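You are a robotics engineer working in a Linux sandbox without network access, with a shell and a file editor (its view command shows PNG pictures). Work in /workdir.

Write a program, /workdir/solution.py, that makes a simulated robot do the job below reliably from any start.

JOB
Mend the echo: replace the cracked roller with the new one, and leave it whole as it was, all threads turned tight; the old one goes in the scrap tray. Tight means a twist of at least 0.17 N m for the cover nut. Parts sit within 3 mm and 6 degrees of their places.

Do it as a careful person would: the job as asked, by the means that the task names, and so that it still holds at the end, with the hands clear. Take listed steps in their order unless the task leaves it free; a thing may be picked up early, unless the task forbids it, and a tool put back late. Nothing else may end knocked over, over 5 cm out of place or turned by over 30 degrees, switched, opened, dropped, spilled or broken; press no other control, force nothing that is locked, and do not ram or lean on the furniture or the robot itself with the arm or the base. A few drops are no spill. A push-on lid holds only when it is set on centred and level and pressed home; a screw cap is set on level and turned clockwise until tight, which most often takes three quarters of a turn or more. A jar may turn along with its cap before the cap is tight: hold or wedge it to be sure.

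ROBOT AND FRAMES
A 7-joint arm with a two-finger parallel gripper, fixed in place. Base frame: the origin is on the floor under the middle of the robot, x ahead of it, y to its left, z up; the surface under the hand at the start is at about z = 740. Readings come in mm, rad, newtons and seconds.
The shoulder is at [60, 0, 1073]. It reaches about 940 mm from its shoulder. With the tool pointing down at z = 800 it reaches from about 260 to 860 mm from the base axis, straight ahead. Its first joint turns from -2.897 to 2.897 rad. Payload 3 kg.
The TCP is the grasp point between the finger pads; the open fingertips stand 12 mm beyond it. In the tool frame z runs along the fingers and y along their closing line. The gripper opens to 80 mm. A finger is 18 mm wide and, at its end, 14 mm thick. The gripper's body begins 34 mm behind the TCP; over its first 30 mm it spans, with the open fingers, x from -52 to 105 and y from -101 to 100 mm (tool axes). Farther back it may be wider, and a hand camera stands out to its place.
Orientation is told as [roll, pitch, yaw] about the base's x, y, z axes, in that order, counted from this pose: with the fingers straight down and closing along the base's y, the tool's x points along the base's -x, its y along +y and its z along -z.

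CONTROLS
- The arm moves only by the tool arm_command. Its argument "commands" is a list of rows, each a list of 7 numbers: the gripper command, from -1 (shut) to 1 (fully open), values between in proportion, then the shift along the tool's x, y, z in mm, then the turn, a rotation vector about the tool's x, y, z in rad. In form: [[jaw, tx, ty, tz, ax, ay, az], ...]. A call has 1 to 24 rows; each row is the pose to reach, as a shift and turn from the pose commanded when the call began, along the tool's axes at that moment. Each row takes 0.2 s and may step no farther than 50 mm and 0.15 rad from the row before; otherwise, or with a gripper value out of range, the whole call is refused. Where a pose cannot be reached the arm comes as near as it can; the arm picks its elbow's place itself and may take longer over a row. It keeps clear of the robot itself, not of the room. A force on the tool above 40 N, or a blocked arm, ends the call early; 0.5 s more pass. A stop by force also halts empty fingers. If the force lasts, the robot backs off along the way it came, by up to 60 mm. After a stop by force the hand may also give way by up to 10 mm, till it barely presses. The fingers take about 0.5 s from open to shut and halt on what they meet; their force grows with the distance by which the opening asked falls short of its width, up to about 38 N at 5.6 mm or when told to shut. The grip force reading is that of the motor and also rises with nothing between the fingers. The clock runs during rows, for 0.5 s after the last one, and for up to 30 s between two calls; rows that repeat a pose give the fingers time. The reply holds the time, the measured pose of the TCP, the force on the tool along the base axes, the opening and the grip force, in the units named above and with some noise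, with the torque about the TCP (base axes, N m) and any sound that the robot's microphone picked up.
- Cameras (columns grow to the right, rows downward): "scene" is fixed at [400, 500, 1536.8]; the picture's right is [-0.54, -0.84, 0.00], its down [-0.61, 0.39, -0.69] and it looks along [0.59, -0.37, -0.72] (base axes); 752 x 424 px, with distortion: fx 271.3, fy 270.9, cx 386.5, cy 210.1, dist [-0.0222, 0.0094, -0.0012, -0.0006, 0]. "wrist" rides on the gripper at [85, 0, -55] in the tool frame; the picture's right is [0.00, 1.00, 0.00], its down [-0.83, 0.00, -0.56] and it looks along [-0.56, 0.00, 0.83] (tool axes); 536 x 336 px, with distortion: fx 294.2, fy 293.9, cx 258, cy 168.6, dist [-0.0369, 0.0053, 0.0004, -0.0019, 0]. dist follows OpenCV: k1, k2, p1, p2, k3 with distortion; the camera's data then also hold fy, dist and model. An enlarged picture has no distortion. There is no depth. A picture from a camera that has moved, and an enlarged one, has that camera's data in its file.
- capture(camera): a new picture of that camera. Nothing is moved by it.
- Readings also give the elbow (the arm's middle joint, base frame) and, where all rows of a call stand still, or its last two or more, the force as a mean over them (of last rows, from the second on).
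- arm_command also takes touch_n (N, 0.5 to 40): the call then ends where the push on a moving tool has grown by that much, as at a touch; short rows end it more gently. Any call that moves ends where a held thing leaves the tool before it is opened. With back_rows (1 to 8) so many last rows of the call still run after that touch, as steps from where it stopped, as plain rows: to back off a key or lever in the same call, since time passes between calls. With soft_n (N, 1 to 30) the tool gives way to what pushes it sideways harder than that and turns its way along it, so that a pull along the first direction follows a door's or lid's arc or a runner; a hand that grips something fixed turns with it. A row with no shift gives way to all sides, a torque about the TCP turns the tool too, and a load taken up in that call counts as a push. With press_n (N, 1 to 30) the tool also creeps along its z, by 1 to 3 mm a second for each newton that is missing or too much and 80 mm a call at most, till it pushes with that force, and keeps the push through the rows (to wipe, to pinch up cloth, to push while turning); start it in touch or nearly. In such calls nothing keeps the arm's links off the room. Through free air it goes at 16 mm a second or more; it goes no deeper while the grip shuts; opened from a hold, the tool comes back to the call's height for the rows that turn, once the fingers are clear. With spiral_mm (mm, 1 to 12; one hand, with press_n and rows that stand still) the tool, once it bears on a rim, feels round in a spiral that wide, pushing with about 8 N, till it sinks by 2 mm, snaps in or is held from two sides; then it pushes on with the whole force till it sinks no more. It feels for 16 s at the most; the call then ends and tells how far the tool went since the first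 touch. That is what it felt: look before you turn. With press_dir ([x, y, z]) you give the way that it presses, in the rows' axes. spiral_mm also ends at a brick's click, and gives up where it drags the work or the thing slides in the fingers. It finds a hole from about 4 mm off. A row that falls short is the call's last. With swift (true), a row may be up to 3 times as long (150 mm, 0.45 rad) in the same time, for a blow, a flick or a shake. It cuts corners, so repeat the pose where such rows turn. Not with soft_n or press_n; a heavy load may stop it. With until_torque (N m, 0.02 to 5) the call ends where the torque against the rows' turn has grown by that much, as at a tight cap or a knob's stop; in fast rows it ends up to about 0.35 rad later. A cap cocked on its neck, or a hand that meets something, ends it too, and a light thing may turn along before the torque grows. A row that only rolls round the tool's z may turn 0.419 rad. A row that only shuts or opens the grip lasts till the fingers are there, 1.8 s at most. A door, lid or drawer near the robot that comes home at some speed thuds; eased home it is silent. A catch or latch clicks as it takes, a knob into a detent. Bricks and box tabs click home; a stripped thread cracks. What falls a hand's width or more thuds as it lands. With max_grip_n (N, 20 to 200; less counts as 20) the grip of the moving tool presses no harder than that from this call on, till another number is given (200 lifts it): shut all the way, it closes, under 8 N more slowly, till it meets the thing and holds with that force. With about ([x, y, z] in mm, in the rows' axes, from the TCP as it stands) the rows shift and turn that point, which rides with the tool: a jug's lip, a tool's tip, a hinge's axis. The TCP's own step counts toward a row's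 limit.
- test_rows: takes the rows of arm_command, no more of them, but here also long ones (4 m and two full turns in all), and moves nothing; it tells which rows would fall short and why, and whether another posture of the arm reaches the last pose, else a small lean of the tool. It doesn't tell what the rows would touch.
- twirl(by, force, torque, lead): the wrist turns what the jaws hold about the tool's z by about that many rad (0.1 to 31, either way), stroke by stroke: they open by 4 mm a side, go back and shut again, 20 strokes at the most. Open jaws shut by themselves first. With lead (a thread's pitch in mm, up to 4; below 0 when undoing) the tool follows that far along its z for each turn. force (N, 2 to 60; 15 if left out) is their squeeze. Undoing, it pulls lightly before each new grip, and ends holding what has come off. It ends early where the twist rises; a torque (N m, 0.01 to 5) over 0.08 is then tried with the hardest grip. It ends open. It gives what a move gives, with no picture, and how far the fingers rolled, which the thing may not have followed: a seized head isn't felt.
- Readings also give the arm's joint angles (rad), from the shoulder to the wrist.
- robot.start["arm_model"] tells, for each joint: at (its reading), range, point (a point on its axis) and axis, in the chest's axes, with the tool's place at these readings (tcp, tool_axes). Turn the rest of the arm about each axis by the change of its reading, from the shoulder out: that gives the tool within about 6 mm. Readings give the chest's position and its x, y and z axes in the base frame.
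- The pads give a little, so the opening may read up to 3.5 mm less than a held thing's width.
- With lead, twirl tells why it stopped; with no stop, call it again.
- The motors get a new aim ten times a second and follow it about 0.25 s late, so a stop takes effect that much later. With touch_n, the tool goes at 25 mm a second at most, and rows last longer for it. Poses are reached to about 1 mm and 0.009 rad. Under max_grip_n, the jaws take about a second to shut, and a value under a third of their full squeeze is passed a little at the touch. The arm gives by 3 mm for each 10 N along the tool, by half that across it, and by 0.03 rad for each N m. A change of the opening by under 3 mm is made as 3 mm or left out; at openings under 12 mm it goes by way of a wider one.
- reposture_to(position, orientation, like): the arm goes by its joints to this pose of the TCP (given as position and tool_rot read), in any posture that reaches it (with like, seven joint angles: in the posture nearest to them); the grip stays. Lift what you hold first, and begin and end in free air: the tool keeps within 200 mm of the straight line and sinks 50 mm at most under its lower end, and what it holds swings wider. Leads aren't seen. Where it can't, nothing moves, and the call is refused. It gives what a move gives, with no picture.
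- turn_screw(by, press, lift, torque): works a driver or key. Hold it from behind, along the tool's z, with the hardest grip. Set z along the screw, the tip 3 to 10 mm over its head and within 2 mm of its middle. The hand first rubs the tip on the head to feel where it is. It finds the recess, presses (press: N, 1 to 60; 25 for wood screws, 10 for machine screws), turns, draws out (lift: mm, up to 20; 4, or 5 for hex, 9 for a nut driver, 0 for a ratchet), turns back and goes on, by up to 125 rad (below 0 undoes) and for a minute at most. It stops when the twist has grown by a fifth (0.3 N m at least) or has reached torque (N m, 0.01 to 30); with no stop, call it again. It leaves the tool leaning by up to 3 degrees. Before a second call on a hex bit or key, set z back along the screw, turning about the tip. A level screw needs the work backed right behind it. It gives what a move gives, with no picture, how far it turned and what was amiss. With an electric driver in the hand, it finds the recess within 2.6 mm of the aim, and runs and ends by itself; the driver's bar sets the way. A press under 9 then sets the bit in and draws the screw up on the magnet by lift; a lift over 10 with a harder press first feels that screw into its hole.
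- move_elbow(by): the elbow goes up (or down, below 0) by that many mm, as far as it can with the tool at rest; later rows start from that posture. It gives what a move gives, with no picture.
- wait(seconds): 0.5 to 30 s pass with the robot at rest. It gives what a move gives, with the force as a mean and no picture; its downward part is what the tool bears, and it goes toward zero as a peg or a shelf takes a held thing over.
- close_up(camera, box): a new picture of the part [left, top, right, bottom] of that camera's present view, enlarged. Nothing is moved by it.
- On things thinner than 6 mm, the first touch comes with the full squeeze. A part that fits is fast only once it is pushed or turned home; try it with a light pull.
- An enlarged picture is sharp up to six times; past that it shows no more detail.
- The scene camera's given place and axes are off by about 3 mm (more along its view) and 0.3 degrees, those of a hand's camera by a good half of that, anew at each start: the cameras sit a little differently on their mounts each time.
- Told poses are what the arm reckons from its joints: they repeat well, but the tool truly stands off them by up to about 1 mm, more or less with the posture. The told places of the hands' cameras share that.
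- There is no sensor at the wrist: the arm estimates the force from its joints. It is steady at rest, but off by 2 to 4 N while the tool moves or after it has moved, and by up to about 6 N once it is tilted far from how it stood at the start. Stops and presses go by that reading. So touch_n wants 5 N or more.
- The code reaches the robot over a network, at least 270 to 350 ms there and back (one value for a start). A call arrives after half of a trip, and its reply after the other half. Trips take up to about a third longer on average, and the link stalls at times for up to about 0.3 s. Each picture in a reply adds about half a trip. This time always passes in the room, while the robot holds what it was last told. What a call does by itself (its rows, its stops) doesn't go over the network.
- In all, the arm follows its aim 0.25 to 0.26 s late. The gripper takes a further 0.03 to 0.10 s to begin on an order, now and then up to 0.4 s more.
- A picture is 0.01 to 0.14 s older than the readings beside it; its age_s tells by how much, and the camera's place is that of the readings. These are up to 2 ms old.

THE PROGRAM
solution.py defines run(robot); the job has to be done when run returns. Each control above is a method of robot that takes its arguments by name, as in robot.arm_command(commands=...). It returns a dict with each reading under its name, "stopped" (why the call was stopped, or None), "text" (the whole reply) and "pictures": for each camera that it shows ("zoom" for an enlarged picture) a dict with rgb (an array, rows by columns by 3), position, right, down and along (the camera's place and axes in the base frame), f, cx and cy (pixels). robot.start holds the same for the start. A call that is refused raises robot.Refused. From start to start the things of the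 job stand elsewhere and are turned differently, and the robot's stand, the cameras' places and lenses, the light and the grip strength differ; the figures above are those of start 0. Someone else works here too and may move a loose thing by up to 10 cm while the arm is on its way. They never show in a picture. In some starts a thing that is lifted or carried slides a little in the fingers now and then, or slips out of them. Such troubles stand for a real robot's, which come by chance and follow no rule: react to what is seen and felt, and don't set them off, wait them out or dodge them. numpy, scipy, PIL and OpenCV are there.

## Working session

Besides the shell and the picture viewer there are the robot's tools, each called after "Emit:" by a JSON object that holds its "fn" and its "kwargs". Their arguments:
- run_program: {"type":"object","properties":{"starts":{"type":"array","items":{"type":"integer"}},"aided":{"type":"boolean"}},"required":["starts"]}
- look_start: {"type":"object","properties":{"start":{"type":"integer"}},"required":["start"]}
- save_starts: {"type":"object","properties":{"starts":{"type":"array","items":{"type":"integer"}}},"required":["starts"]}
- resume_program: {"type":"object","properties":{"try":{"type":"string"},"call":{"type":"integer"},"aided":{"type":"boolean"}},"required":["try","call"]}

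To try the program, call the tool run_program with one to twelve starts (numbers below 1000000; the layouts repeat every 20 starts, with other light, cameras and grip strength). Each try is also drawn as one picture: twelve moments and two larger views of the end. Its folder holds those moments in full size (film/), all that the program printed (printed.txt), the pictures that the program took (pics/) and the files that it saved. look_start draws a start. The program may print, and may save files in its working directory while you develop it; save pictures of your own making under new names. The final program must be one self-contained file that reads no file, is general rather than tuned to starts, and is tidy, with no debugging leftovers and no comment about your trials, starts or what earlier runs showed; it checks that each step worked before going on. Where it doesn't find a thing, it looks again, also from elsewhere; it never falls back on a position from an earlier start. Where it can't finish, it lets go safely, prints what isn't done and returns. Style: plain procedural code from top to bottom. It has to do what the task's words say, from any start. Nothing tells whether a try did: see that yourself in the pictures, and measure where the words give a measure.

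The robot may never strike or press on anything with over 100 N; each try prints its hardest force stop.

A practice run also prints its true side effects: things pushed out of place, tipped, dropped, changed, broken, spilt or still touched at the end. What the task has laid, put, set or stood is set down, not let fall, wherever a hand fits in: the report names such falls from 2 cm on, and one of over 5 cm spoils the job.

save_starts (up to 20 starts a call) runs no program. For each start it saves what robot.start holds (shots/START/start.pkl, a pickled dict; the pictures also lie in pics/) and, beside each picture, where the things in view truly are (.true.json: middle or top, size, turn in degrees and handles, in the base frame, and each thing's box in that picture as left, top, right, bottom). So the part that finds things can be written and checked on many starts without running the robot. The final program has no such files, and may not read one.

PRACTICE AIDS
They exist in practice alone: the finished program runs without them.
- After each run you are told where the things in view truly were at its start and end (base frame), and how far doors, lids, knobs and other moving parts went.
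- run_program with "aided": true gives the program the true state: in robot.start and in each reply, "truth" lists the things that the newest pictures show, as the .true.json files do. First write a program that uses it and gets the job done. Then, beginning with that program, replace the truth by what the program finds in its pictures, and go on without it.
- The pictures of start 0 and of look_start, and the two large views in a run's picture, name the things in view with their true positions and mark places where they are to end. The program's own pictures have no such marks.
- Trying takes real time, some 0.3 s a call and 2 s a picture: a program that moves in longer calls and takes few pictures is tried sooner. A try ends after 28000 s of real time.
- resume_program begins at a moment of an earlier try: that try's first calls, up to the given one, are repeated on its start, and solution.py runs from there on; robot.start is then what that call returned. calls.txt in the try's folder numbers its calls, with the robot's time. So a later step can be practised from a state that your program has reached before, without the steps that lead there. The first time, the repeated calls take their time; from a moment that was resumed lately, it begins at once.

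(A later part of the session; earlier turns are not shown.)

```bash
cd /workdir && cp solution_final_c.py solution.py && ls runs | sed 's/_start.*//' | uniq -c | tr '\n' ' '; echo; grep -l -i "twirl" runs/*/solution.py | tr '\n' ' '; echo; ls -lt dev | head -70
```

```text
      1 002       1 003       1 004       1 005       1 006       1 007       1 008       1 009       1 010       1 011       1 012       1 013       1 014      12 015       4 016      12 017       2 018       7 019       8 020       8 021      12 022       9 023       1 024       1 025       1 026       1 027       1 028       1 029       1 030       8 031       1 032       1 033       6 034      12 035       6 036       8 037       6 038      12 039       8 040       1 041      12 042       8 043       8 044      12 045       6 046      12 047      12 049       5 050      12 051       1 052 
runs/004_start8/solution.py runs/006_start8/solution.py runs/007_start8/solution.py runs/008_start8/solution.py runs/009_start8/solution.py runs/010_start8/solution.py runs/011_start8/solution.py runs/012_start8/solution.py runs/013_start8/solution.py runs/014_start3/solution.py runs/015_start20/solution.py runs/015_start22/solution.py runs/015_start23/solution.py runs/015_start24/solution.py runs/015_start26/solution.py runs/015_start27/solution.py runs/015_start29/solution.py runs/015_start30/solution.py runs/015_start32/solution.py runs/015_start35/solution.py runs/015_start37/solution.py runs/015_start39/solution.py runs/028_start119/solution.py 
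total 216968
-rw-r--r-- 1 agent agent      1222 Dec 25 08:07 gauge.py
-rw-r--r-- 1 agent agent     72655 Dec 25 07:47 core.py
-rw-r--r-- 1 agent agent      1453 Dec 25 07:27 cover_test2.py
-rw-r--r-- 1 agent agent       747 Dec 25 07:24 hint_test.py
-rw-r--r-- 1 agent agent       860 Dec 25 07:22 t42.py
-rw-r--r-- 1 agent agent      1081 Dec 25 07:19 t41.py
-rw-r--r-- 1 agent agent      1294 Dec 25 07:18 t40.py
-rw-r--r-- 1 agent agent      1927 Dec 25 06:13 nut_test3.py
-rw-r--r-- 1 agent agent      4492 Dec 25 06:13 hook.py
-rw-r--r-- 1 agent agent       866 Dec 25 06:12 t39.py
-rw-r--r-- 1 agent agent      2163 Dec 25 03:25 nut_test2.py
-rw-r--r-- 1 agent agent       974 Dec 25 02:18 t38.py
-rw-r--r-- 1 agent agent       771 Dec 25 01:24 t37.py
-rw-r--r-- 1 agent agent      1911 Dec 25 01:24 nut_test.py
-rw-r--r-- 1 agent agent       863 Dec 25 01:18 t36.py
-rw-r--r-- 1 agent agent      1167 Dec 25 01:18 land.py
-rw-r--r-- 1 agent agent       904 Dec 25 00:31 t35.py
-rw-r--r-- 1 agent agent       820 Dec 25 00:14 slip.py
-rw-r--r-- 1 agent agent       445 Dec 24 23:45 ends.py
-rw-r--r-- 1 agent agent       267 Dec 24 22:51 stop_flipped.py
-rw-r--r-- 1 agent agent      1032 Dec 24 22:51 cover_test.py
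-rw-r--r-- 1 agent agent       899 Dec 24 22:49 t34.py
-rw-r--r-- 1 agent agent    306908 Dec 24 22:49 o1.png
-rw-r--r-- 1 agent agent      1064 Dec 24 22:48 t33.py
-rw-r--r-- 1 agent agent       755 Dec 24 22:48 replay.py
-rw-r--r-- 1 agent agent       677 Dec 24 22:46 pics.py
-rw-r--r-- 1 agent agent      1395 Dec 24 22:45 cov.py
-rwxr-xr-x 1 agent agent       324 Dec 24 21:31 build.sh
-rw-r--r-- 1 agent agent       619 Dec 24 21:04 sum.py
-rw-r--r-- 1 agent agent       850 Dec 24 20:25 t32.py
-rw-r--r-- 1 agent agent       842 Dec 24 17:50 t31.py
-rw-r--r-- 1 agent agent      1129 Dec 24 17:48 t30.py
-rw-r--r-- 1 agent agent       682 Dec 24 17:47 t29.py
-rw-r--r-- 1 agent agent       643 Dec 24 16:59 t28.py
-rw-r--r-- 1 agent agent      1775 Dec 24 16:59 t18.py
-rw-r--r-- 1 agent agent      2234 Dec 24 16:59 t14.py
-rw-r--r-- 1 agent agent       291 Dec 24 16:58 t27.py
-rw-r--r-- 1 agent agent      1081 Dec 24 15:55 t26.py
-rw-r--r-- 1 agent agent       636 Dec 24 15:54 t25.py
-rw-r--r-- 1 agent agent       602 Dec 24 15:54 t24.py
-rw-r--r-- 1 agent agent      1406 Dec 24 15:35 t23.py
-rw-r--r-- 1 agent agent      1176 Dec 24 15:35 t22.py
-rw-r--r-- 1 agent agent       510 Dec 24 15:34 t21.py
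-rw-r--r-- 1 agent agent  34257129 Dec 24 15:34 fit_none.pkl
-rw-r--r-- 1 agent agent  20342422 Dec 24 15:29 fit_none48.pkl
-rw-r--r-- 1 agent agent  19290031 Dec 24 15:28 fit_tilt.pkl
-rw-r--r-- 1 agent agent       390 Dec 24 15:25 t20.py
-rw-r--r-- 1 agent agent       503 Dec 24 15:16 t19.py
drwxr-xr-x 2 agent agent      4096 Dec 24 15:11 loc
-rw-r--r-- 1 agent agent      1536 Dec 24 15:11 mkloc.py
-rw-r--r-- 1 agent agent       969 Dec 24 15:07 t17.py
-rw-r--r-- 1 agent agent       469 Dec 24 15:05 t16.py
-rw-r--r-- 1 agent agent      1842 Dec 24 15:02 drops.py
-rwxr-xr-x 1 agent agent       411 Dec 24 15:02 lg.sh
-rw-r--r-- 1 agent agent       732 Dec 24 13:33 t15.py
-rw-r--r-- 1 agent agent       131 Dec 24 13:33 sub.py
-rw-r--r-- 1 agent agent      1327 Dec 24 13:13 lib.py
-rw-r--r-- 1 agent agent       284 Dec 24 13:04 t13.py
-rw-r--r-- 1 agent agent      1648 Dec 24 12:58 t10.py
-rw-r--r-- 1 agent agent 147542273 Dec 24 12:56 inhand.pkl
-rw-r--r-- 1 agent agent      2044 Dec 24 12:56 t12.py
-rw-r--r-- 1 agent agent       699 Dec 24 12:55 t11.py
-rw-r--r-- 1 agent agent       542 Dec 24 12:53 t9.py
-rw-r--r-- 1 agent agent     41193 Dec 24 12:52 core_v1.py
-rw-r--r-- 1 agent agent       960 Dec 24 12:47 t8.py
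-rw-r--r-- 1 agent agent       918 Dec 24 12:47 t7.py
-rw-r--r-- 1 agent agent       344 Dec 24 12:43 t6.py
-rw-r--r-- 1 agent agent      1500 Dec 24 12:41 held.py
-rw-r--r-- 1 agent agent       393 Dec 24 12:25 t5.py
```

```bash
cd /workdir && for d in runs/00[1-9]_*; do echo "=== $d $(wc -l < $d/printed.txt) lines"; grep -i -m8 "torque\|twist\|tight" $d/printed.txt | cut -c1-260; done
```

```text
=== runs/002_start1 18 lines
=== runs/003_start1 2 lines
=== runs/004_start8 124 lines
=== runs/005_start8 40 lines
=== runs/006_start8 89 lines
=== runs/007_start8 40 lines
=== runs/008_start8 40 lines
t=438.6 p=[657.5, 346.9, 832.8] rot=[-0.002, 0.005, 0.428] F=[-0.9, 0.4, 0.9] M=[-0.02, -0.02, 0.18] w=17.2 g=46.8 q=[0.42, 0.74, 0.13, 1.62, -0.12, 0.8, 0.17] stop=stopped in row 2: the torque grew by the amount asked; the commanded pose is now the measured o
=== runs/009_start8 41 lines
```

```bash
cd /workdir && for k in 009_start8 010_start8 011_start8 012_start8 013_start8 028_start119; do echo "=== $k"; tail -42 runs/$k/printed.txt | cut -c1-210; done | head -230
```

```text
=== 009_start8
t=458.2 p=[537.8, 292.0, 879.4] rot=[0.0, -0.002, 0.398] F=[0.4, -0.2, -0.3] M=[0.1, 0.03, -0.02] w=17.2 g=46.9 q=[0.39, 0.32, 0.16, 2.19, -0.09, 0.64, 0.21] stop=None
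t=459.6 p=[538.4, 291.4, 765.4] rot=[0.0, -0.003, 0.398] F=[-0.1, 0.7, 1.2] M=[-0.02, 0.0, -0.01] w=17.2 g=47.2 q=[0.42, 0.59, 0.11, 2.15, -0.15, 0.41, 0.26] stop=None
t=461.3 p=[538.5, 291.1, 754.3] rot=[0.0, -0.002, 0.398] F=[-0.5, 0.1, 1.1] M=[-0.12, -0.13, 0.04] w=17.2 g=47.1 q=[0.43, 0.62, 0.1, 2.14, -0.16, 0.4, 0.26] stop=stopped in row 1: the force on the tool changed 
t=462.5 p=[538.5, 291.1, 754.3] rot=[-0.002, -0.002, 0.398] F=[-0.5, 0.1, 0.6] M=[-0.13, -0.14, 0.04] w=35.9 g=0.0 q=[0.43, 0.62, 0.1, 2.14, -0.16, 0.4, 0.26] stop=None mean force=[-0.51, 0.1, 0.61]
t=463.8 p=[537.8, 292.9, 798.8] rot=[0.0, -0.002, 0.4] F=[-1.0, 0.0, -0.1] M=[-0.02, -0.09, -0.03] w=35.9 g=0.1 q=[0.41, 0.51, 0.13, 2.17, -0.14, 0.48, 0.25] stop=None
      new roller [471.0, 246.0, 747.0] 109.0 0 [740.0, 754.0]
      roller cap [538.0, 292.0, 746.0] -68.0 0 [740.0, 752.0]
      cracked roller [657.0, 347.0, 811.0] -67.0 0 [804.0, 818.0]
t=466.5 p=[538.0, 292.5, 880.0] rot=[-0.004, 0.002, 0.406] F=[-0.9, 0.6, -1.2] M=[-0.09, -0.09, -0.08] w=35.9 g=0.0 q=[0.38, 0.32, 0.16, 2.18, -0.09, 0.64, 0.21] stop=None
t=468.2 p=[656.6, 348.9, 869.6] rot=[-0.004, 0.004, 0.406] F=[-0.7, 0.3, 0.1] M=[-0.12, -0.2, -0.01] w=40.2 g=0.1 q=[0.41, 0.68, 0.14, 1.62, -0.12, 0.86, 0.19] stop=None
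t=471.0 p=[656.8, 348.6, 818.6] rot=[-0.004, 0.0, 0.406] F=[-0.6, 1.1, 0.9] M=[-0.12, 0.02, 0.1] w=40.2 g=0.0 q=[0.42, 0.77, 0.13, 1.61, -0.13, 0.77, 0.2] stop=None
      new roller [471.0, 246.0, 747.0] 109.0 0 [740.0, 754.0]
      roller cap [538.0, 292.0, 746.0] -68.0 0 [740.0, 752.0]
      cracked roller [657.0, 347.0, 811.0] -67.0 0 [804.0, 818.0]
t=473.0 p=[657.3, 347.6, 818.6] rot=[-0.003, 0.0, 0.405] F=[1.0, -1.0, 0.4] M=[-0.13, 0.01, 0.02] w=30.4 g=17.6 q=[0.42, 0.76, 0.13, 1.61, -0.13, 0.77, 0.2] stop=None mean force=[0.17, 0.04, 0.6]
t=475.1 p=[656.2, 348.6, 849.4] rot=[-0.002, 0.002, 0.405] F=[-0.5, 1.1, -0.9] M=[-0.06, -0.02, -0.03] w=30.4 g=18.5 q=[0.41, 0.71, 0.13, 1.62, -0.12, 0.82, 0.2] stop=None
      new roller [471.0, 246.0, 747.0] 109.0 0 [740.0, 754.0]
      roller cap [538.0, 292.0, 746.0] -68.0 0 [740.0, 752.0]
      cracked roller [656.0, 349.0, 842.0] -66.0 0 [835.0, 849.0]
t=477.8 p=[656.6, 349.1, 889.7] rot=[-0.002, 0.0, 0.405] F=[0.0, 1.4, -0.6] M=[-0.13, 0.06, -0.03] w=30.4 g=17.8 q=[0.41, 0.64, 0.14, 1.62, -0.11, 0.88, 0.19] stop=None
t=479.8 p=[785.0, 186.1, 889.5] rot=[0.0, 0.002, 0.405] F=[-1.2, 0.1, -1.0] M=[-0.02, -0.06, 0.0] w=30.4 g=17.7 q=[0.18, 0.84, 0.1, 1.28, -0.09, 1.03, -0.11] stop=None
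t=481.2 p=[785.9, 186.1, 801.0] rot=[-0.004, -0.002, 0.405] F=[0.1, 0.8, -0.3] M=[-0.08, -0.02, -0.01] w=30.4 g=18.0 q=[0.19, 0.98, 0.09, 1.26, -0.09, 0.9, -0.11] stop=None
t=484.1 p=[784.7, 185.4, 758.6] rot=[-0.002, 0.001, 0.405] F=[0.9, 0.6, 0.3] M=[-0.03, 0.1, 0.04] w=30.4 g=17.5 q=[0.19, 1.06, 0.08, 1.22, -0.1, 0.86, -0.11] stop=stopped in row 2: the force on the tool changed
      new roller [471.0, 246.0, 747.0] 109.0 0 [740.0, 754.0]
      roller cap [538.0, 292.0, 746.0] -68.0 0 [740.0, 752.0]
      cracked roller [785.0, 186.0, 751.0] -61.0 0 [744.0, 758.0]
t=485.8 p=[784.7, 185.4, 758.6] rot=[-0.002, 0.001, 0.405] F=[1.0, 0.5, -0.6] M=[-0.01, 0.08, 0.05] w=42.1 g=0.0 q=[0.19, 1.06, 0.08, 1.22, -0.1, 0.86, -0.11] stop=None mean force=[0.95, 0.51, -0.48]
t=487.5 p=[785.6, 184.1, 889.9] rot=[-0.002, 0.0, 0.405] F=[-0.1, 0.7, -0.3] M=[-0.01, 0.06, 0.04] w=42.1 g=0.0 q=[0.18, 0.83, 0.09, 1.28, -0.08, 1.03, -0.12] stop=None
      new roller [471.0, 246.0, 747.0] 109.0 0 [740.0, 754.0]
      roller cap [538.0, 292.0, 746.0] -68.0 0 [740.0, 752.0]
      cracked roller [785.0, 186.0, 751.0] -61.0 0 [744.0, 758.0]
t=490.6 p=[470.9, 246.5, 889.3] rot=[-0.003, -0.004, 0.403] F=[1.3, 0.8, 1.5] M=[0.03, 0.21, -0.01] w=50.3 g=0.0 q=[0.33, 0.11, 0.21, 2.47, -0.05, 0.56, 0.18] stop=None
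t=492.1 p=[471.9, 246.5, 800.2] rot=[-0.002, 0.002, 0.404] F=[-0.5, 0.8, 0.2] M=[-0.1, -0.07, -0.02] w=50.3 g=0.1 q=[0.36, 0.36, 0.15, 2.45, -0.16, 0.35, 0.25] stop=None
t=495.7 p=[471.5, 245.9, 754.3] rot=[-0.002, 0.002, 0.404] F=[-0.5, 0.2, 1.4] M=[-0.06, -0.03, 0.06] w=50.3 g=0.1 q=[0.4, 0.49, 0.1, 2.41, -0.21, 0.25, 0.29] stop=None
t=497.8 p=[471.5, 245.9, 754.4] rot=[-0.002, 0.002, 0.404] F=[-0.6, 0.2, 1.2] M=[-0.02, -0.08, 0.07] w=30.4 g=17.3 q=[0.4, 0.49, 0.1, 2.41, -0.21, 0.25, 0.29] stop=None mean force=[-0.56, 0.21, 1.26]
t=499.4 p=[471.3, 246.3, 889.1] rot=[-0.002, 0.002, 0.404] F=[-0.2, 0.9, -0.5] M=[-0.1, 0.05, -0.15] w=30.4 g=17.2 q=[0.31, 0.12, 0.22, 2.47, -0.05, 0.56, 0.17] stop=None
t=502.5 p=[657.5, 348.1, 889.5] rot=[-0.002, 0.002, 0.404] F=[-1.0, -0.8, -0.9] M=[0.0, -0.2, -0.04] w=30.4 g=17.9 q=[0.38, 0.65, 0.18, 1.62, -0.14, 0.89, 0.2] stop=None
t=503.7 p=[657.7, 347.3, 849.8] rot=[-0.004, 0.0, 0.404] F=[-0.9, -0.7, -0.6] M=[0.11, -0.12, 0.0] w=30.4 g=17.4 q=[0.39, 0.71, 0.17, 1.62, -0.15, 0.82, 0.21] stop=None
      new roller [657.0, 347.0, 842.0] 109.0 0 [835.0, 850.0]
      roller cap [538.0, 292.0, 746.0] -68.0 0 [740.0, 752.0]
      cracked roller [785.0, 186.0, 751.0] -61.0 0 [744.0, 758.0]
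=== 010_start8
t=528.7 p=[659.2, 348.1, 833.3] rot=[-0.002, -0.002, 0.398] F=[-0.9, 0.2, 0.3] M=[-0.05, 0.01, 0.09] w=30.4 g=16.6 q=[0.39, 0.74, 0.16, 1.61, -0.15, 0.8, 0.22] stop=stopped in row 1: the force on the tool chang
      tape echo [661.0, 388.0, 794.0] -67.0 0 [740.0, 847.0]
      new roller [658.0, 348.0, 826.0] 109.0 4 [818.0, 834.0]
      roller cap [538.0, 292.0, 746.0] -76.0 0 [740.0, 752.0]
offset 0.0 0.0
t=532.7 p=[658.4, 347.6, 818.4] rot=[0.004, 0.003, 0.407] F=[-1.3, 0.7, 0.5] M=[-0.04, -0.13, 0.11] w=30.4 g=17.1 q=[0.39, 0.77, 0.16, 1.61, -0.15, 0.78, 0.21] stop=stopped in row 1: the force on the tool chang
t=534.0 p=[658.0, 347.4, 818.4] rot=[0.004, 0.003, 0.407] F=[-0.8, 0.4, -0.3] M=[-0.09, -0.05, 0.02] w=40.6 g=0.0 q=[0.39, 0.77, 0.16, 1.61, -0.15, 0.78, 0.21] stop=None mean force=[-0.83, 0.53, -0.12]
      tape echo [661.0, 388.0, 794.0] -67.0 0 [740.0, 847.0]
      new roller [657.0, 348.0, 811.0] 109.0 0 [804.0, 818.0]
      roller cap [538.0, 292.0, 746.0] -76.0 0 [740.0, 752.0]
t=535.9 p=[656.1, 347.1, 879.8] rot=[-0.002, -0.003, 0.397] F=[-0.3, 0.6, 0.3] M=[0.05, 0.0, -0.06] w=40.6 g=0.2 q=[0.39, 0.66, 0.17, 1.63, -0.14, 0.86, 0.21] stop=None
t=537.5 p=[536.5, 292.2, 879.6] rot=[0.0, -0.007, 0.398] F=[-0.4, 0.7, -0.6] M=[-0.01, 0.08, 0.07] w=40.6 g=0.1 q=[0.35, 0.32, 0.2, 2.2, -0.11, 0.63, 0.23] stop=None
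t=538.9 p=[537.2, 292.1, 775.1] rot=[-0.002, -0.002, 0.398] F=[-1.1, 0.1, 0.2] M=[-0.07, -0.13, -0.01] w=40.6 g=0.0 q=[0.39, 0.56, 0.14, 2.15, -0.18, 0.43, 0.28] stop=None
t=540.6 p=[536.9, 291.8, 754.0] rot=[-0.002, -0.002, 0.398] F=[-1.1, 0.3, 1.2] M=[-0.04, -0.15, 0.13] w=40.6 g=0.0 q=[0.4, 0.62, 0.13, 2.14, -0.19, 0.39, 0.29] stop=None
t=541.9 p=[536.9, 291.7, 754.2] rot=[-0.002, -0.004, 0.398] F=[-1.1, 0.3, 1.3] M=[-0.04, -0.13, 0.11] w=16.8 g=47.3 q=[0.4, 0.62, 0.13, 2.14, -0.19, 0.39, 0.29] stop=None mean force=[-1.06, 0.34, 1.29]
t=543.6 p=[536.0, 291.6, 879.5] rot=[-0.002, -0.002, 0.398] F=[-0.5, 1.1, -0.9] M=[-0.18, -0.19, 0.04] w=16.8 g=46.4 q=[0.35, 0.32, 0.2, 2.19, -0.11, 0.63, 0.23] stop=None
t=545.2 p=[657.0, 347.4, 879.6] rot=[-0.002, -0.002, 0.398] F=[-1.0, 0.3, -0.2] M=[-0.05, -0.22, 0.0] w=16.8 g=46.7 q=[0.38, 0.66, 0.17, 1.62, -0.14, 0.87, 0.21] stop=None
t=546.4 p=[656.6, 346.9, 848.3] rot=[-0.002, -0.004, 0.398] F=[0.0, 0.6, 0.5] M=[-0.05, 0.0, 0.03] w=16.8 g=46.7 q=[0.39, 0.71, 0.16, 1.63, -0.15, 0.81, 0.22] stop=None
      tape echo [661.0, 388.0, 794.0] -67.0 0 [740.0, 847.0]
      new roller [657.0, 348.0, 811.0] 109.0 0 [804.0, 818.0]
      roller cap [657.0, 348.0, 841.0] -79.0 0 [834.0, 847.0]
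offset 2.0 -2.3152790189365032e-17
t=549.8 p=[656.5, 346.2, 833.5] rot=[0.0, -0.004, 0.398] F=[-0.6, 2.7, 1.5] M=[-0.01, 0.06, 0.09] w=16.8 g=46.8 q=[0.39, 0.74, 0.16, 1.63, -0.15, 0.78, 0.22] stop=stopped in row 1: the force on the tool changed
offset 1.2 -1.8744186794659664e-17
t=552.3 p=[659.0, 344.6, 840.2] rot=[-0.002, -0.002, 0.398] F=[-0.7, -0.5, 1.1] M=[0.0, 0.0, 0.1] w=16.8 g=47.1 q=[0.39, 0.73, 0.16, 1.62, -0.15, 0.8, 0.21] stop=stopped in row 1: the force on the tool changed 
offset 2.3152790189365032e-17 -2.0
t=555.1 p=[656.4, 346.7, 832.2] rot=[0.003, 0.004, 0.406] F=[-0.2, -0.3, 0.1] M=[0.08, -0.04, 0.14] w=16.8 g=47.4 q=[0.39, 0.74, 0.16, 1.62, -0.15, 0.79, 0.2] stop=stopped in row 1: the force on the tool change
offset 2.5876477780301102e-17 -1.2000000000000002
t=558.0 p=[655.9, 346.6, 832.6] rot=[-0.005, 0.0, 0.398] F=[1.0, 0.9, -0.8] M=[0.03, 0.06, 0.21] w=16.8 g=46.7 q=[0.39, 0.74, 0.15, 1.63, -0.15, 0.79, 0.22] stop=stopped in row 1: the force on the tool changed 
offset 0.0 0.0
t=560.8 p=[657.2, 347.4, 840.5] rot=[0.002, -0.005, 0.407] F=[-1.5, 0.5, 2.1] M=[-0.02, -0.2, 0.03] w=16.8 g=47.1 q=[0.39, 0.73, 0.16, 1.63, -0.15, 0.8, 0.21] stop=stopped in row 1: the force on the tool change
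      tape echo [660.0, 388.0, 794.0] -67.0 0 [740.0, 847.0]
      new roller [657.0, 347.0, 811.0] 109.0 0 [804.0, 818.0]
      roller cap [658.0, 348.0, 833.0] -79.0 1 [826.0, 839.0]
t=564.1 p=[659.3, 348.8, 839.8] rot=[0.002, -0.012, 0.407] F=[-1.1, -0.1, 14.7] M=[0.04, -0.12, 0.04] w=16.8 g=46.3 q=[0.39, 0.73, 0.16, 1.62, -0.15, 0.79, 0.21] stop=None mean force=[-3.15, -0.66, 13.33]
      tape echo [660.0, 388.0, 794.0] -67.0 0 [740.0, 847.0]
      new roller [657.0, 347.0, 811.0] 109.0 0 [804.0, 818.0]
      roller cap [660.0, 350.0, 832.0] -79.0 0 [826.0, 839.0]
t=567.5 p=[664.2, 350.3, 832.6] rot=[0.003, -0.028, 0.407] F=[8.9, 4.2, 24.0] M=[-0.05, -0.26, 0.08] w=16.4 g=47.5 q=[0.39, 0.75, 0.16, 1.61, -0.15, 0.76, 0.21] stop=None mean force=[4.65, 1.99, 20.73]
      tape echo [660.0, 388.0, 794.0] -67.0 0 [740.0, 847.0]
      new roller [657.0, 347.0, 811.0] 109.0 3 [803.0, 819.0]
      roller cap [664.0, 351.0, 828.0] -85.0 36 [816.0, 839.0]
=== 011_start8
offset 2.2471145458426795e-17 2.2
t=570.1 p=[659.4, 348.7, 840.5] rot=[-0.009, 0.005, 0.398] F=[-0.3, 0.9, 0.3] M=[-0.08, -0.15, 0.02] w=16.8 g=46.7 q=[0.4, 0.74, 0.15, 1.6, -0.15, 0.82, 0.22] stop=stopped in row 1: the force on the tool change
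t=577.5 p=[655.6, 346.0, 832.5] rot=[-0.007, 0.002, 0.403] F=[0.7, -0.7, 0.9] M=[-0.04, 0.03, 0.16] w=16.8 g=47.0 q=[0.4, 0.74, 0.15, 1.63, -0.15, 0.79, 0.22] stop=stopped in row 3: it sank and bears again, or 
      roller cap [656.0, 347.0, 825.0] -78.0 0 [819.0, 831.0]
t=579.2 p=[655.6, 346.0, 832.4] rot=[-0.007, 0.002, 0.403] F=[-0.2, -0.6, 0.7] M=[-0.03, 0.03, 0.06] w=35.9 g=0.1 q=[0.4, 0.74, 0.15, 1.63, -0.15, 0.79, 0.22] stop=None mean force=[-0.12, -0.6, 0.77]
t=580.5 p=[656.3, 347.3, 889.4] rot=[0.0, 0.0, 0.394] F=[-1.0, -0.4, -0.1] M=[0.08, -0.04, 0.01] w=35.9 g=0.0 q=[0.39, 0.64, 0.17, 1.63, -0.13, 0.88, 0.21] stop=None
      roller cap [656.0, 347.0, 825.0] -78.0 0 [819.0, 831.0]
t=583.6 p=[604.3, 105.3, 899.6] rot=[0.002, -0.003, -0.789] F=[-0.8, 0.9, -0.5] M=[0.02, -0.09, 0.03] w=80.0 g=0.0 q=[0.28, 0.27, -0.09, 2.2, 0.04, 0.67, 0.96] stop=None
t=585.2 p=[603.7, 105.0, 779.4] rot=[-0.002, -0.003, -0.785] F=[-0.9, 0.1, 0.9] M=[0.04, 0.01, 0.02] w=80.0 g=0.1 q=[0.26, 0.54, -0.07, 2.18, 0.07, 0.43, 0.93] stop=None
t=587.0 p=[603.9, 105.4, 754.9] rot=[-0.002, -0.003, -0.785] F=[-1.5, -0.1, 0.4] M=[-0.04, -0.14, 0.15] w=80.0 g=0.1 q=[0.26, 0.6, -0.06, 2.16, 0.08, 0.38, 0.92] stop=None
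t=589.5 p=[603.9, 105.4, 755.1] rot=[-0.002, -0.003, -0.785] F=[-1.6, -0.5, 0.9] M=[-0.13, -0.2, 0.14] w=49.5 g=20.9 q=[0.26, 0.6, -0.06, 2.16, 0.08, 0.38, 0.92] stop=None mean force=[-1.56, -0.14, 0.36]
t=591.1 p=[604.2, 105.3, 899.2] rot=[-0.004, -0.003, -0.785] F=[-0.8, 0.2, -0.3] M=[-0.01, -0.15, 0.1] w=49.5 g=21.7 q=[0.29, 0.27, -0.1, 2.2, 0.04, 0.67, 0.95] stop=None
t=593.3 p=[643.2, 380.1, 899.9] rot=[-0.002, 0.004, -1.171] F=[-0.1, -0.6, -0.6] M=[0.08, -0.12, 0.0] w=49.5 g=21.9 q=[0.62, 0.64, -0.05, 1.59, 0.04, 0.91, 1.72] stop=None
t=594.5 p=[643.0, 380.8, 854.8] rot=[-0.002, 0.005, -1.169] F=[-1.3, 0.8, -0.1] M=[-0.17, -0.12, 0.04] w=49.5 g=21.5 q=[0.62, 0.71, -0.05, 1.6, 0.05, 0.84, 1.72] stop=None
      head cover [643.0, 381.0, 850.0] -66.0 0 [839.0, 860.0]
offset 0.0 0.0
t=598.2 p=[642.6, 379.3, 831.5] rot=[-0.002, 0.004, -1.171] F=[-1.5, 0.3, 1.3] M=[-0.2, -0.18, -0.03] w=49.5 g=21.4 q=[0.62, 0.75, -0.05, 1.6, 0.05, 0.8, 1.72] stop=stopped in row 1: the force on the tool chang
      head cover [643.0, 380.0, 826.0] -67.0 0 [816.0, 836.0]
offset 1.0 -1.1576395094682516e-17
t=601.3 p=[643.2, 378.0, 845.4] rot=[0.005, -0.002, -1.171] F=[-0.4, 0.7, 1.3] M=[0.02, -0.09, 0.02] w=49.5 g=21.3 q=[0.62, 0.72, -0.05, 1.61, 0.05, 0.81, 1.72] stop=stopped in row 1: the force on the tool chan
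      head cover [643.0, 378.0, 840.0] -67.0 0 [830.0, 850.0]
offset 2.0 -2.3152790189365032e-17
t=604.4 p=[643.3, 377.1, 845.3] rot=[-0.004, 0.003, -1.171] F=[-0.4, 0.1, 1.3] M=[-0.11, 0.01, 0.11] w=49.5 g=21.4 q=[0.62, 0.72, -0.05, 1.6, 0.05, 0.82, 1.71] stop=stopped in row 1: the force on the tool chang
      head cover [643.0, 377.0, 840.0] -67.0 0 [830.0, 850.0]
offset -1.0 1.1576395094682516e-17
t=608.2 p=[641.5, 380.2, 831.2] rot=[0.003, -0.002, -1.171] F=[-1.5, 0.0, 1.1] M=[-0.07, -0.13, 0.05] w=49.5 g=21.9 q=[0.63, 0.75, -0.06, 1.6, 0.05, 0.79, 1.72] stop=stopped in row 1: the force on the tool chan
      head cover [642.0, 381.0, 826.0] -67.0 0 [816.0, 836.0]
offset -2.0 2.3152790189365032e-17
t=611.8 p=[642.0, 380.2, 831.1] rot=[0.002, -0.002, -1.166] F=[-1.0, -0.3, 2.3] M=[0.03, 0.05, 0.01] w=49.5 g=21.8 q=[0.63, 0.75, -0.06, 1.6, 0.05, 0.79, 1.72] stop=stopped in row 1: the force on the tool chang
      head cover [642.0, 381.0, 826.0] -66.0 0 [816.0, 836.0]
offset -1.1576395094682516e-17 1.0
t=615.2 p=[642.8, 379.4, 837.9] rot=[-0.002, -0.005, -1.166] F=[0.1, 0.5, -0.4] M=[-0.06, -0.03, -0.06] w=49.5 g=21.5 q=[0.63, 0.74, -0.06, 1.6, 0.05, 0.81, 1.72] stop=stopped in row 1: the force on the tool ch
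      head cover [643.0, 380.0, 833.0] -67.0 1 [822.0, 845.0]
offset 1.1576395094682516e-17 -1.0
t=618.8 p=[642.1, 379.1, 830.8] rot=[-0.003, 0.005, -1.171] F=[1.1, 0.6, 2.0] M=[-0.27, -0.02, 0.14] w=49.5 g=21.6 q=[0.62, 0.75, -0.05, 1.6, 0.06, 0.8, 1.71] stop=stopped in row 1: the force on the tool change
      head cover [642.0, 379.0, 826.0] -67.0 0 [816.0, 836.0]
offset -2.3152790189365032e-17 2.0
t=621.9 p=[644.3, 379.7, 844.7] rot=[0.002, 0.001, -1.171] F=[-1.5, -0.4, 1.7] M=[-0.04, -0.08, 0.01] w=49.5 g=21.5 q=[0.63, 0.73, -0.06, 1.6, 0.06, 0.82, 1.72] stop=stopped in row 1: the force on the tool chan
      head cover [644.0, 380.0, 840.0] -67.0 0 [830.0, 850.0]
offset 0.0 0.0
t=625.6 p=[642.1, 379.0, 830.9] rot=[0.002, 0.001, -1.171] F=[-0.6, 0.7, 0.9] M=[0.0, -0.05, 0.12] w=49.5 g=21.9 q=[0.63, 0.75, -0.06, 1.6, 0.06, 0.79, 1.71] stop=stopped in row 1: the force on the tool changed
      head cover [642.0, 379.0, 826.0] -67.0 0 [816.0, 836.0]
=== 012_start8
      tape echo [660.0, 388.0, 794.0] -67.0 0 [740.0, 847.0]
      head cover [642.0, 379.0, 826.0] -67.0 0 [816.0, 836.0]
      cover nut [594.0, 506.0, 747.0] 63.0 180 [740.0, 755.0]
      cover nut [512.0, 358.0, 747.0] 98.0 0 [740.0, 755.0]
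t=687.9 p=[602.1, 470.9, 898.9] rot=[0.0, -0.002, 1.801] F=[-0.5, 0.2, 0.8] M=[-0.01, -0.03, 0.12] w=0.0 g=0.0 q=[0.37, 0.76, 0.45, 1.46, -0.36, 1.0, -0.9] stop=None
t=690.9 p=[511.0, 357.5, 899.2] rot=[0.002, -0.002, 0.4] F=[1.4, 0.9, 0.0] M=[0.01, 0.24, 0.03] w=44.5 g=0.1 q=[0.42, 0.33, 0.25, 2.12, -0.12, 0.7, 0.36] stop=None
t=693.2 p=[511.6, 358.0, 775.0] rot=[0.002, 0.0, 0.401] F=[-0.4, 0.3, -0.7] M=[0.01, -0.13, -0.05] w=44.5 g=0.1 q=[0.48, 0.6, 0.18, 2.09, -0.22, 0.47, 0.42] stop=None
t=694.9 p=[512.4, 357.6, 755.3] rot=[0.002, 0.0, 0.401] F=[-1.0, 0.0, 0.9] M=[0.0, -0.12, 0.13] w=44.5 g=0.0 q=[0.48, 0.65, 0.17, 2.07, -0.23, 0.44, 0.43] stop=None
t=697.1 p=[512.4, 357.4, 755.3] rot=[0.002, 0.0, 0.401] F=[-1.0, 0.0, 0.9] M=[0.0, -0.1, 0.14] w=22.6 g=19.5 q=[0.48, 0.65, 0.17, 2.07, -0.23, 0.44, 0.43] stop=None mean force=[-1.0, 0.02, 0.9]
t=698.8 p=[511.7, 357.4, 899.8] rot=[0.002, 0.002, 0.401] F=[-0.4, 0.2, -1.7] M=[0.11, -0.06, -0.01] w=22.6 g=19.6 q=[0.42, 0.33, 0.26, 2.12, -0.12, 0.7, 0.35] stop=None
t=700.6 p=[682.0, 290.9, 900.3] rot=[0.003, 0.0, 0.403] F=[-1.0, 0.9, -0.9] M=[-0.13, -0.06, -0.08] w=22.6 g=20.0 q=[0.29, 0.62, 0.18, 1.64, -0.13, 0.89, 0.11] stop=None
offset 0.0 0.0
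t=703.4 p=[681.4, 289.5, 856.0] rot=[0.002, -0.002, 0.401] F=[-0.4, 0.8, 0.7] M=[-0.16, 0.0, 0.16] w=22.6 g=19.7 q=[0.29, 0.68, 0.17, 1.65, -0.14, 0.82, 0.12] stop=stopped in row 1: the force on the tool change
      tape echo [660.0, 388.0, 794.0] -67.0 0 [740.0, 847.0]
      head cover [642.0, 379.0, 826.0] -67.0 0 [816.0, 836.0]
      cover nut [594.0, 506.0, 747.0] 63.0 180 [740.0, 755.0]
      cover nut [681.0, 290.0, 848.0] 98.0 0 [841.0, 856.0]
t=764.5 p=[680.9, 289.3, 854.6] rot=[-0.005, 0.0, -1.71] F=[-1.6, 0.3, 0.8] M=[-0.07, -0.14, 0.05] w=35.9 g=0.1 q=[0.65, 0.7, -0.25, 1.65, 0.22, 0.83, 2.01] stop=None mean force=[-1.59, 0.39, 0.73] fingers roll
None
      tape echo [660.0, 387.0, 794.0] -67.0 0 [740.0, 847.0]
      head cover [642.0, 379.0, 826.0] -67.0 0 [816.0, 836.0]
      cover nut [594.0, 506.0, 747.0] 63.0 180 [740.0, 755.0]
      cover nut [681.0, 290.0, 846.0] 157.0 0 [839.0, 854.0]
t=833.9 p=[680.8, 289.2, 853.9] rot=[-0.005, 0.016, -1.715] F=[1.0, 0.0, -0.6] M=[0.03, 0.11, -0.01] w=35.9 g=0.1 q=[0.65, 0.7, -0.25, 1.66, 0.24, 0.82, 2.0] stop=None mean force=[0.97, 0.12, -0.64] fingers rol
None
      tape echo [660.0, 387.0, 794.0] -67.0 0 [740.0, 847.0]
      head cover [642.0, 379.0, 826.0] -67.0 0 [816.0, 836.0]
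      cover nut [594.0, 506.0, 747.0] 63.0 180 [740.0, 755.0]
      cover nut [681.0, 290.0, 844.0] 157.0 0 [836.0, 851.0]
t=894.8 p=[680.6, 288.9, 854.1] rot=[0.002, 0.014, -1.709] F=[0.2, 0.4, -0.7] M=[0.07, -0.01, -0.03] w=36.3 g=0.1 q=[0.66, 0.69, -0.26, 1.66, 0.24, 0.81, 2.0] stop=None mean force=[0.2, 0.34, -0.59] fingers rol
None
      tape echo [660.0, 387.0, 794.0] -67.0 0 [740.0, 847.0]
      head cover [642.0, 379.0, 826.0] -67.0 0 [816.0, 836.0]
      cover nut [594.0, 506.0, 747.0] 63.0 180 [740.0, 755.0]
      cover nut [681.0, 290.0, 844.0] 76.0 0 [836.0, 851.0]
t=960.4 p=[680.6, 288.0, 853.4] rot=[0.0, 0.014, -1.698] F=[0.7, 0.8, -0.1] M=[0.07, 0.13, 0.05] w=37.1 g=0.0 q=[0.65, 0.7, -0.26, 1.66, 0.24, 0.81, 1.99] stop=None mean force=[0.66, 0.82, -0.13] fingers rolled
None
      tape echo [660.0, 387.0, 794.0] -67.0 0 [740.0, 847.0]
      head cover [642.0, 379.0, 826.0] -67.0 0 [816.0, 836.0]
      cover nut [594.0, 506.0, 747.0] 63.0 180 [740.0, 755.0]
      cover nut [681.0, 290.0, 844.0] 72.0 0 [836.0, 851.0]
t=962.1 p=[680.4, 288.0, 899.5] rot=[-0.003, 0.003, -1.698] F=[0.5, -0.2, 0.1] M=[0.05, 0.13, -0.14] w=37.1 g=0.0 q=[0.67, 0.62, -0.28, 1.65, 0.21, 0.9, 2.01] stop=None
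=== 013_start8
      tape echo [675.0, 385.0, 794.0] -59.0 0 [740.0, 847.0]
      cover nut [607.0, 459.0, 846.0] -174.0 0 [839.0, 854.0]
t=760.3 p=[681.2, 290.2, 851.4] rot=[-0.002, -0.002, 1.4] F=[-0.3, 0.2, 0.3] M=[0.0, 0.03, 0.11] w=0.0 g=36.5 q=[1.36, 1.41, -1.4, 1.56, 1.41, 1.4, -1.57] stop=None mean force=[-0.36, 0.11, 0.32] stops so far=1
t=761.8 p=[681.1, 290.2, 851.3] rot=[-0.002, -0.002, 1.306] F=[-0.2, 0.0, 0.1] M=[0.01, -0.03, 0.05] w=0.0 g=36.6 q=[1.36, 1.41, -1.4, 1.56, 1.41, 1.4, -1.48] stop=None mean force=[-0.21, -0.01, 0.09] stops so 
t=763.2 p=[681.2, 290.3, 851.3] rot=[0.0, -0.002, 1.201] F=[-1.4, 0.1, 0.6] M=[-0.01, -0.12, -0.01] w=0.0 g=36.6 q=[1.36, 1.43, -1.41, 1.56, 1.43, 1.42, -1.38] stop=None mean force=[-1.43, 0.23, 0.65] stops so 
      tape echo [675.0, 385.0, 794.0] -59.0 0 [740.0, 847.0]
      cover nut [607.0, 459.0, 846.0] -174.0 0 [839.0, 854.0]
t=765.1 p=[681.2, 290.2, 851.3] rot=[-0.002, -0.002, 1.101] F=[-0.8, 0.1, 0.7] M=[0.07, -0.14, 0.1] w=0.0 g=36.4 q=[1.36, 1.42, -1.41, 1.56, 1.42, 1.41, -1.27] stop=None mean force=[-0.72, 0.02, 0.69] stops so 
t=766.6 p=[681.2, 290.2, 851.3] rot=[-0.002, -0.002, 1.006] F=[-0.5, 0.6, 0.4] M=[0.09, -0.07, -0.01] w=0.0 g=35.9 q=[1.36, 1.42, -1.41, 1.56, 1.42, 1.41, -1.18] stop=None mean force=[-0.5, 0.61, 0.38] stops so
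t=768.0 p=[681.2, 290.2, 851.3] rot=[-0.002, -0.002, 0.902] F=[0.5, 0.5, 0.3] M=[0.08, 0.15, 0.01] w=0.0 g=36.1 q=[1.36, 1.42, -1.41, 1.56, 1.42, 1.41, -1.08] stop=None mean force=[0.51, 0.54, 0.23] stops so fa
      tape echo [675.0, 385.0, 794.0] -59.0 0 [740.0, 847.0]
      cover nut [607.0, 459.0, 846.0] -174.0 0 [839.0, 854.0]
t=770.0 p=[680.9, 290.3, 850.7] rot=[0.0, 0.0, 0.801] F=[-0.6, -0.2, -0.2] M=[0.04, -0.13, 0.2] w=0.0 g=36.3 q=[1.36, 1.44, -1.42, 1.56, 1.43, 1.42, -0.98] stop=None mean force=[-0.49, -0.19, -0.16] stops so fa
t=771.4 p=[681.0, 290.3, 850.7] rot=[0.0, -0.002, 0.703] F=[-1.0, 0.4, 0.5] M=[0.0, -0.11, 0.15] w=0.0 g=36.2 q=[1.36, 1.43, -1.42, 1.56, 1.43, 1.42, -0.88] stop=None mean force=[-0.97, 0.42, 0.36] stops so far
t=772.8 p=[681.0, 290.4, 850.7] rot=[0.0, -0.002, 0.602] F=[-0.7, 1.1, 0.5] M=[0.0, -0.04, 0.06] w=0.0 g=35.9 q=[1.36, 1.43, -1.41, 1.56, 1.43, 1.42, -0.78] stop=None mean force=[-0.62, 1.04, 0.52] stops so far
      tape echo [675.0, 385.0, 794.0] -59.0 0 [740.0, 847.0]
      cover nut [607.0, 459.0, 846.0] -174.0 0 [839.0, 854.0]
t=774.8 p=[681.0, 290.0, 850.9] rot=[0.0, 0.0, 0.501] F=[-0.7, 0.5, 0.6] M=[0.01, -0.05, 0.04] w=0.0 g=36.1 q=[1.37, 1.44, -1.43, 1.56, 1.44, 1.43, -0.68] stop=None mean force=[-0.75, 0.6, 0.66] stops so far=1,
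t=776.2 p=[681.0, 290.1, 850.9] rot=[0.0, -0.002, 0.403] F=[-0.3, 0.3, 0.2] M=[0.03, 0.06, -0.03] w=0.0 g=36.2 q=[1.36, 1.44, -1.43, 1.56, 1.44, 1.43, -0.58] stop=None mean force=[-0.3, 0.17, 0.21] stops so far
t=777.6 p=[680.9, 290.1, 850.8] rot=[0.0, -0.002, 0.302] F=[-0.5, 0.1, -1.1] M=[-0.01, 0.05, 0.06] w=0.0 g=36.2 q=[1.36, 1.44, -1.42, 1.56, 1.44, 1.42, -0.48] stop=None mean force=[-0.49, 0.09, -0.98] stops so 
      tape echo [675.0, 385.0, 794.0] -59.0 0 [740.0, 847.0]
      cover nut [607.0, 459.0, 846.0] -174.0 0 [839.0, 854.0]
t=779.6 p=[681.4, 290.8, 850.8] rot=[-0.002, -0.002, 0.202] F=[-0.2, -0.1, -0.3] M=[0.05, -0.03, -0.03] w=0.0 g=35.6 q=[1.37, 1.45, -1.43, 1.56, 1.45, 1.44, -0.38] stop=None mean force=[-0.22, 0.19, -0.32] stop
t=781.0 p=[681.3, 290.7, 850.6] rot=[-0.002, -0.001, 0.101] F=[0.2, -0.2, 0.3] M=[-0.07, 0.05, -0.01] w=0.0 g=35.9 q=[1.36, 1.45, -1.43, 1.56, 1.44, 1.43, -0.27] stop=None mean force=[0.21, -0.21, 0.26] stops s
t=782.5 p=[681.2, 290.7, 851.1] rot=[-0.002, 0.0, 0.004] F=[0.7, -0.4, 0.7] M=[0.02, 0.09, 0.06] w=0.0 g=36.1 q=[1.36, 1.44, -1.43, 1.56, 1.44, 1.43, -0.18] stop=None mean force=[0.38, -0.34, 0.97] stops so far
      tape echo [675.0, 385.0, 794.0] -59.0 0 [740.0, 847.0]
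      cover nut [607.0, 459.0, 846.0] -174.0 0 [839.0, 854.0]
t=784.4 p=[681.4, 290.8, 851.1] rot=[-0.002, -0.002, -0.1] F=[0.3, 0.3, 0.3] M=[0.02, 0.07, -0.14] w=0.0 g=36.1 q=[1.37, 1.46, -1.44, 1.56, 1.46, 1.44, -0.08] stop=None mean force=[0.38, 0.27, 0.33] stops so fa
t=785.8 p=[681.4, 290.7, 851.1] rot=[-0.002, -0.002, -0.197] F=[-0.2, -0.8, 0.3] M=[0.16, -0.05, 0.11] w=0.0 g=35.9 q=[1.37, 1.46, -1.44, 1.56, 1.45, 1.44, 0.02] stop=None mean force=[-0.21, -0.79, 0.26] stops 
t=787.3 p=[681.4, 290.7, 851.1] rot=[-0.002, -0.002, -0.301] F=[0.1, -0.7, 0.2] M=[0.18, 0.16, -0.04] w=0.0 g=36.5 q=[1.37, 1.45, -1.44, 1.56, 1.45, 1.44, 0.13] stop=None mean force=[0.13, -0.74, 0.24] stops so
      tape echo [675.0, 385.0, 794.0] -59.0 0 [740.0, 847.0]
      cover nut [607.0, 459.0, 846.0] -174.0 0 [839.0, 854.0]
t=789.2 p=[681.5, 290.5, 851.4] rot=[0.0, -0.004, -0.394] F=[0.1, -0.7, 0.5] M=[0.05, 0.0, 0.05] w=0.0 g=36.3 q=[1.37, 1.46, -1.44, 1.56, 1.46, 1.44, 0.22] stop=None mean force=[0.09, -0.51, 0.54] stops so far=
t=790.7 p=[681.5, 290.4, 851.3] rot=[-0.002, -0.004, -0.496] F=[0.1, -0.1, 0.9] M=[-0.02, 0.04, 0.05] w=0.0 g=36.1 q=[1.36, 1.42, -1.4, 1.56, 1.41, 1.4, 0.33] stop=None mean force=[0.21, -0.12, 0.85] stops so f
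t=792.1 p=[681.4, 290.4, 851.1] rot=[-0.002, -0.004, -0.598] F=[-0.4, 0.5, -0.1] M=[0.04, -0.1, 0.07] w=0.0 g=36.2 q=[1.36, 1.42, -1.4, 1.56, 1.41, 1.4, 0.43] stop=None mean force=[-0.39, 0.45, -0.09] stops so 
      tape echo [675.0, 385.0, 794.0] -59.0 0 [740.0, 847.0]
      cover nut [607.0, 459.0, 846.0] -174.0 0 [839.0, 854.0]
t=794.0 p=[681.4, 290.5, 851.0] rot=[-0.002, -0.004, -0.694] F=[-0.7, 0.3, -0.2] M=[0.02, -0.09, 0.1] w=0.0 g=36.6 q=[1.36, 1.41, -1.4, 1.56, 1.4, 1.4, 0.52] stop=None mean force=[-0.77, 0.28, -0.11] stops so f
t=795.5 p=[681.3, 290.5, 851.1] rot=[-0.002, -0.003, -0.798] F=[-0.5, 0.4, -0.7] M=[0.07, 0.09, 0.08] w=0.0 g=36.2 q=[1.36, 1.42, -1.41, 1.56, 1.42, 1.41, 0.63] stop=None mean force=[-0.58, 0.53, -0.55] stops s
t=796.9 p=[681.3, 290.5, 851.0] rot=[-0.002, -0.004, -0.895] F=[-0.2, 0.2, 0.3] M=[-0.04, -0.06, -0.08] w=0.0 g=36.7 q=[1.36, 1.42, -1.41, 1.56, 1.41, 1.41, 0.73] stop=None mean force=[-0.21, 0.17, 0.28] stops 
      tape echo [675.0, 385.0, 794.0] -59.0 0 [740.0, 847.0]
      cover nut [607.0, 459.0, 846.0] -174.0 0 [839.0, 854.0]
=== 028_start119
twirl 0.17 -20.0 -> -73.0 None ['fingers rolled: 1.117', 'stopped: the twist at the wrist rose to the torque asked for']
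twirl 0.25 -20.0 -> -74.0 None ['fingers rolled: 3.002']
twirl 0.4 -19.0 -> -73.0 None ['fingers rolled: 3.002']
plain 0.4 -20.0 -> -86.0 -86.0 22.7 0.3 None
plain 0.4 -26.0 -> -89.0 -89.0 23.0 0.12 None
plain 0.15 -25.0 -> -87.0 -87.0 22.7 0.39 None
plain 0.15 -25.0 -> -88.0 -88.0 23.0 0.07 None
plain 0.05 -24.0 -> -86.0 -86.0 22.7 0.35 None
plain 0.05 -26.0 -> -87.0 -87.0 23.0 0.11 None
```

```bash
cd /workdir && grep -n -B25 -A25 "twirl" runs/028_start119/solution.py | tail -70; grep -l -i "twist\|torque" runs/0[2-4]*/printed.txt | head -20
```

```text
1-import numpy as np
2-def run(robot):
3-    P = np.array(robot.start['position']); Y0 = robot.start['tool_rot'][2]; st = dict(r=robot.start)
4-    def nut():
5-        r = robot.capture(camera='wrist')
6-        return min([t for t in r['truth'] if 'nut' in t['name']], key=lambda t: np.linalg.norm(np.array(t['centre']) - P))['yaw']
7-    j = 32 / 40 - 1
8-    def cmd(rows, **k):
9-        st['r'] = r = robot.arm_command(commands=rows, **k)
10-        if r.get('heard'): print('HEARD', r['heard'])
11-        return r
12-    def roll(jaw, a, step=0.4):
13-        n = int(abs(a) / step) + 1
14-        return [[jaw, 0, 0, 0, 0, 0, a * (k + 1) / n] for k in range(n)]
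15-    shut = [[21 / 40 - 1, 0, 0, 0, 0, 0, 0], [-1, 0, 0, 0, 0, 0, 0]]
16-    def go(yaw):
17-        cmd([[j, 0, 0, 0, 0, 0, 0]] + roll(j, st['r']['tool_rot'][2] - yaw))
18-    def loosen():
19-        n = nut()
20-        go(Y0); cmd(shut + roll(-1, -np.radians(-20 - n)), max_grip_n=200); go(Y0 + 1.6)
21-        return nut()
22-    for torque in (0.17, 0.25, 0.4):
23-        a = loosen()
24:        st['r'] = r = robot.twirl(by=3.0, torque=torque, lead=0.8)
25:        print('twirl', torque, a, '->', nut(), r.get('heard'), [l for l in r['text'].split('\n') if 'roll' in l or 'twist' in l or 'stop' in l])
26-    for step in (0.4, 0.15, 0.05):
27-        for rep in range(2):
28-            a = loosen(); total = np.radians(90 + 15 * rep) if step > 0.1 else 1.0
29-            if step < 0.1: cmd(shut + roll(-1, 0.6 + 0.25 * rep), max_grip_n=200); rows = roll(-1, total, step)
30-            else: rows = shut + roll(-1, total, step)
31-            r = cmd(rows, max_grip_n=200); b = nut(); cmd([[j, 0, 0, 0, 0, 0, 0]])
32-            print('plain', step, a, '->', b, nut(), r['gripper_width'], r['moment'][2], r['stopped'])
runs/028_start119/printed.txt
runs/030_start100/printed.txt
```

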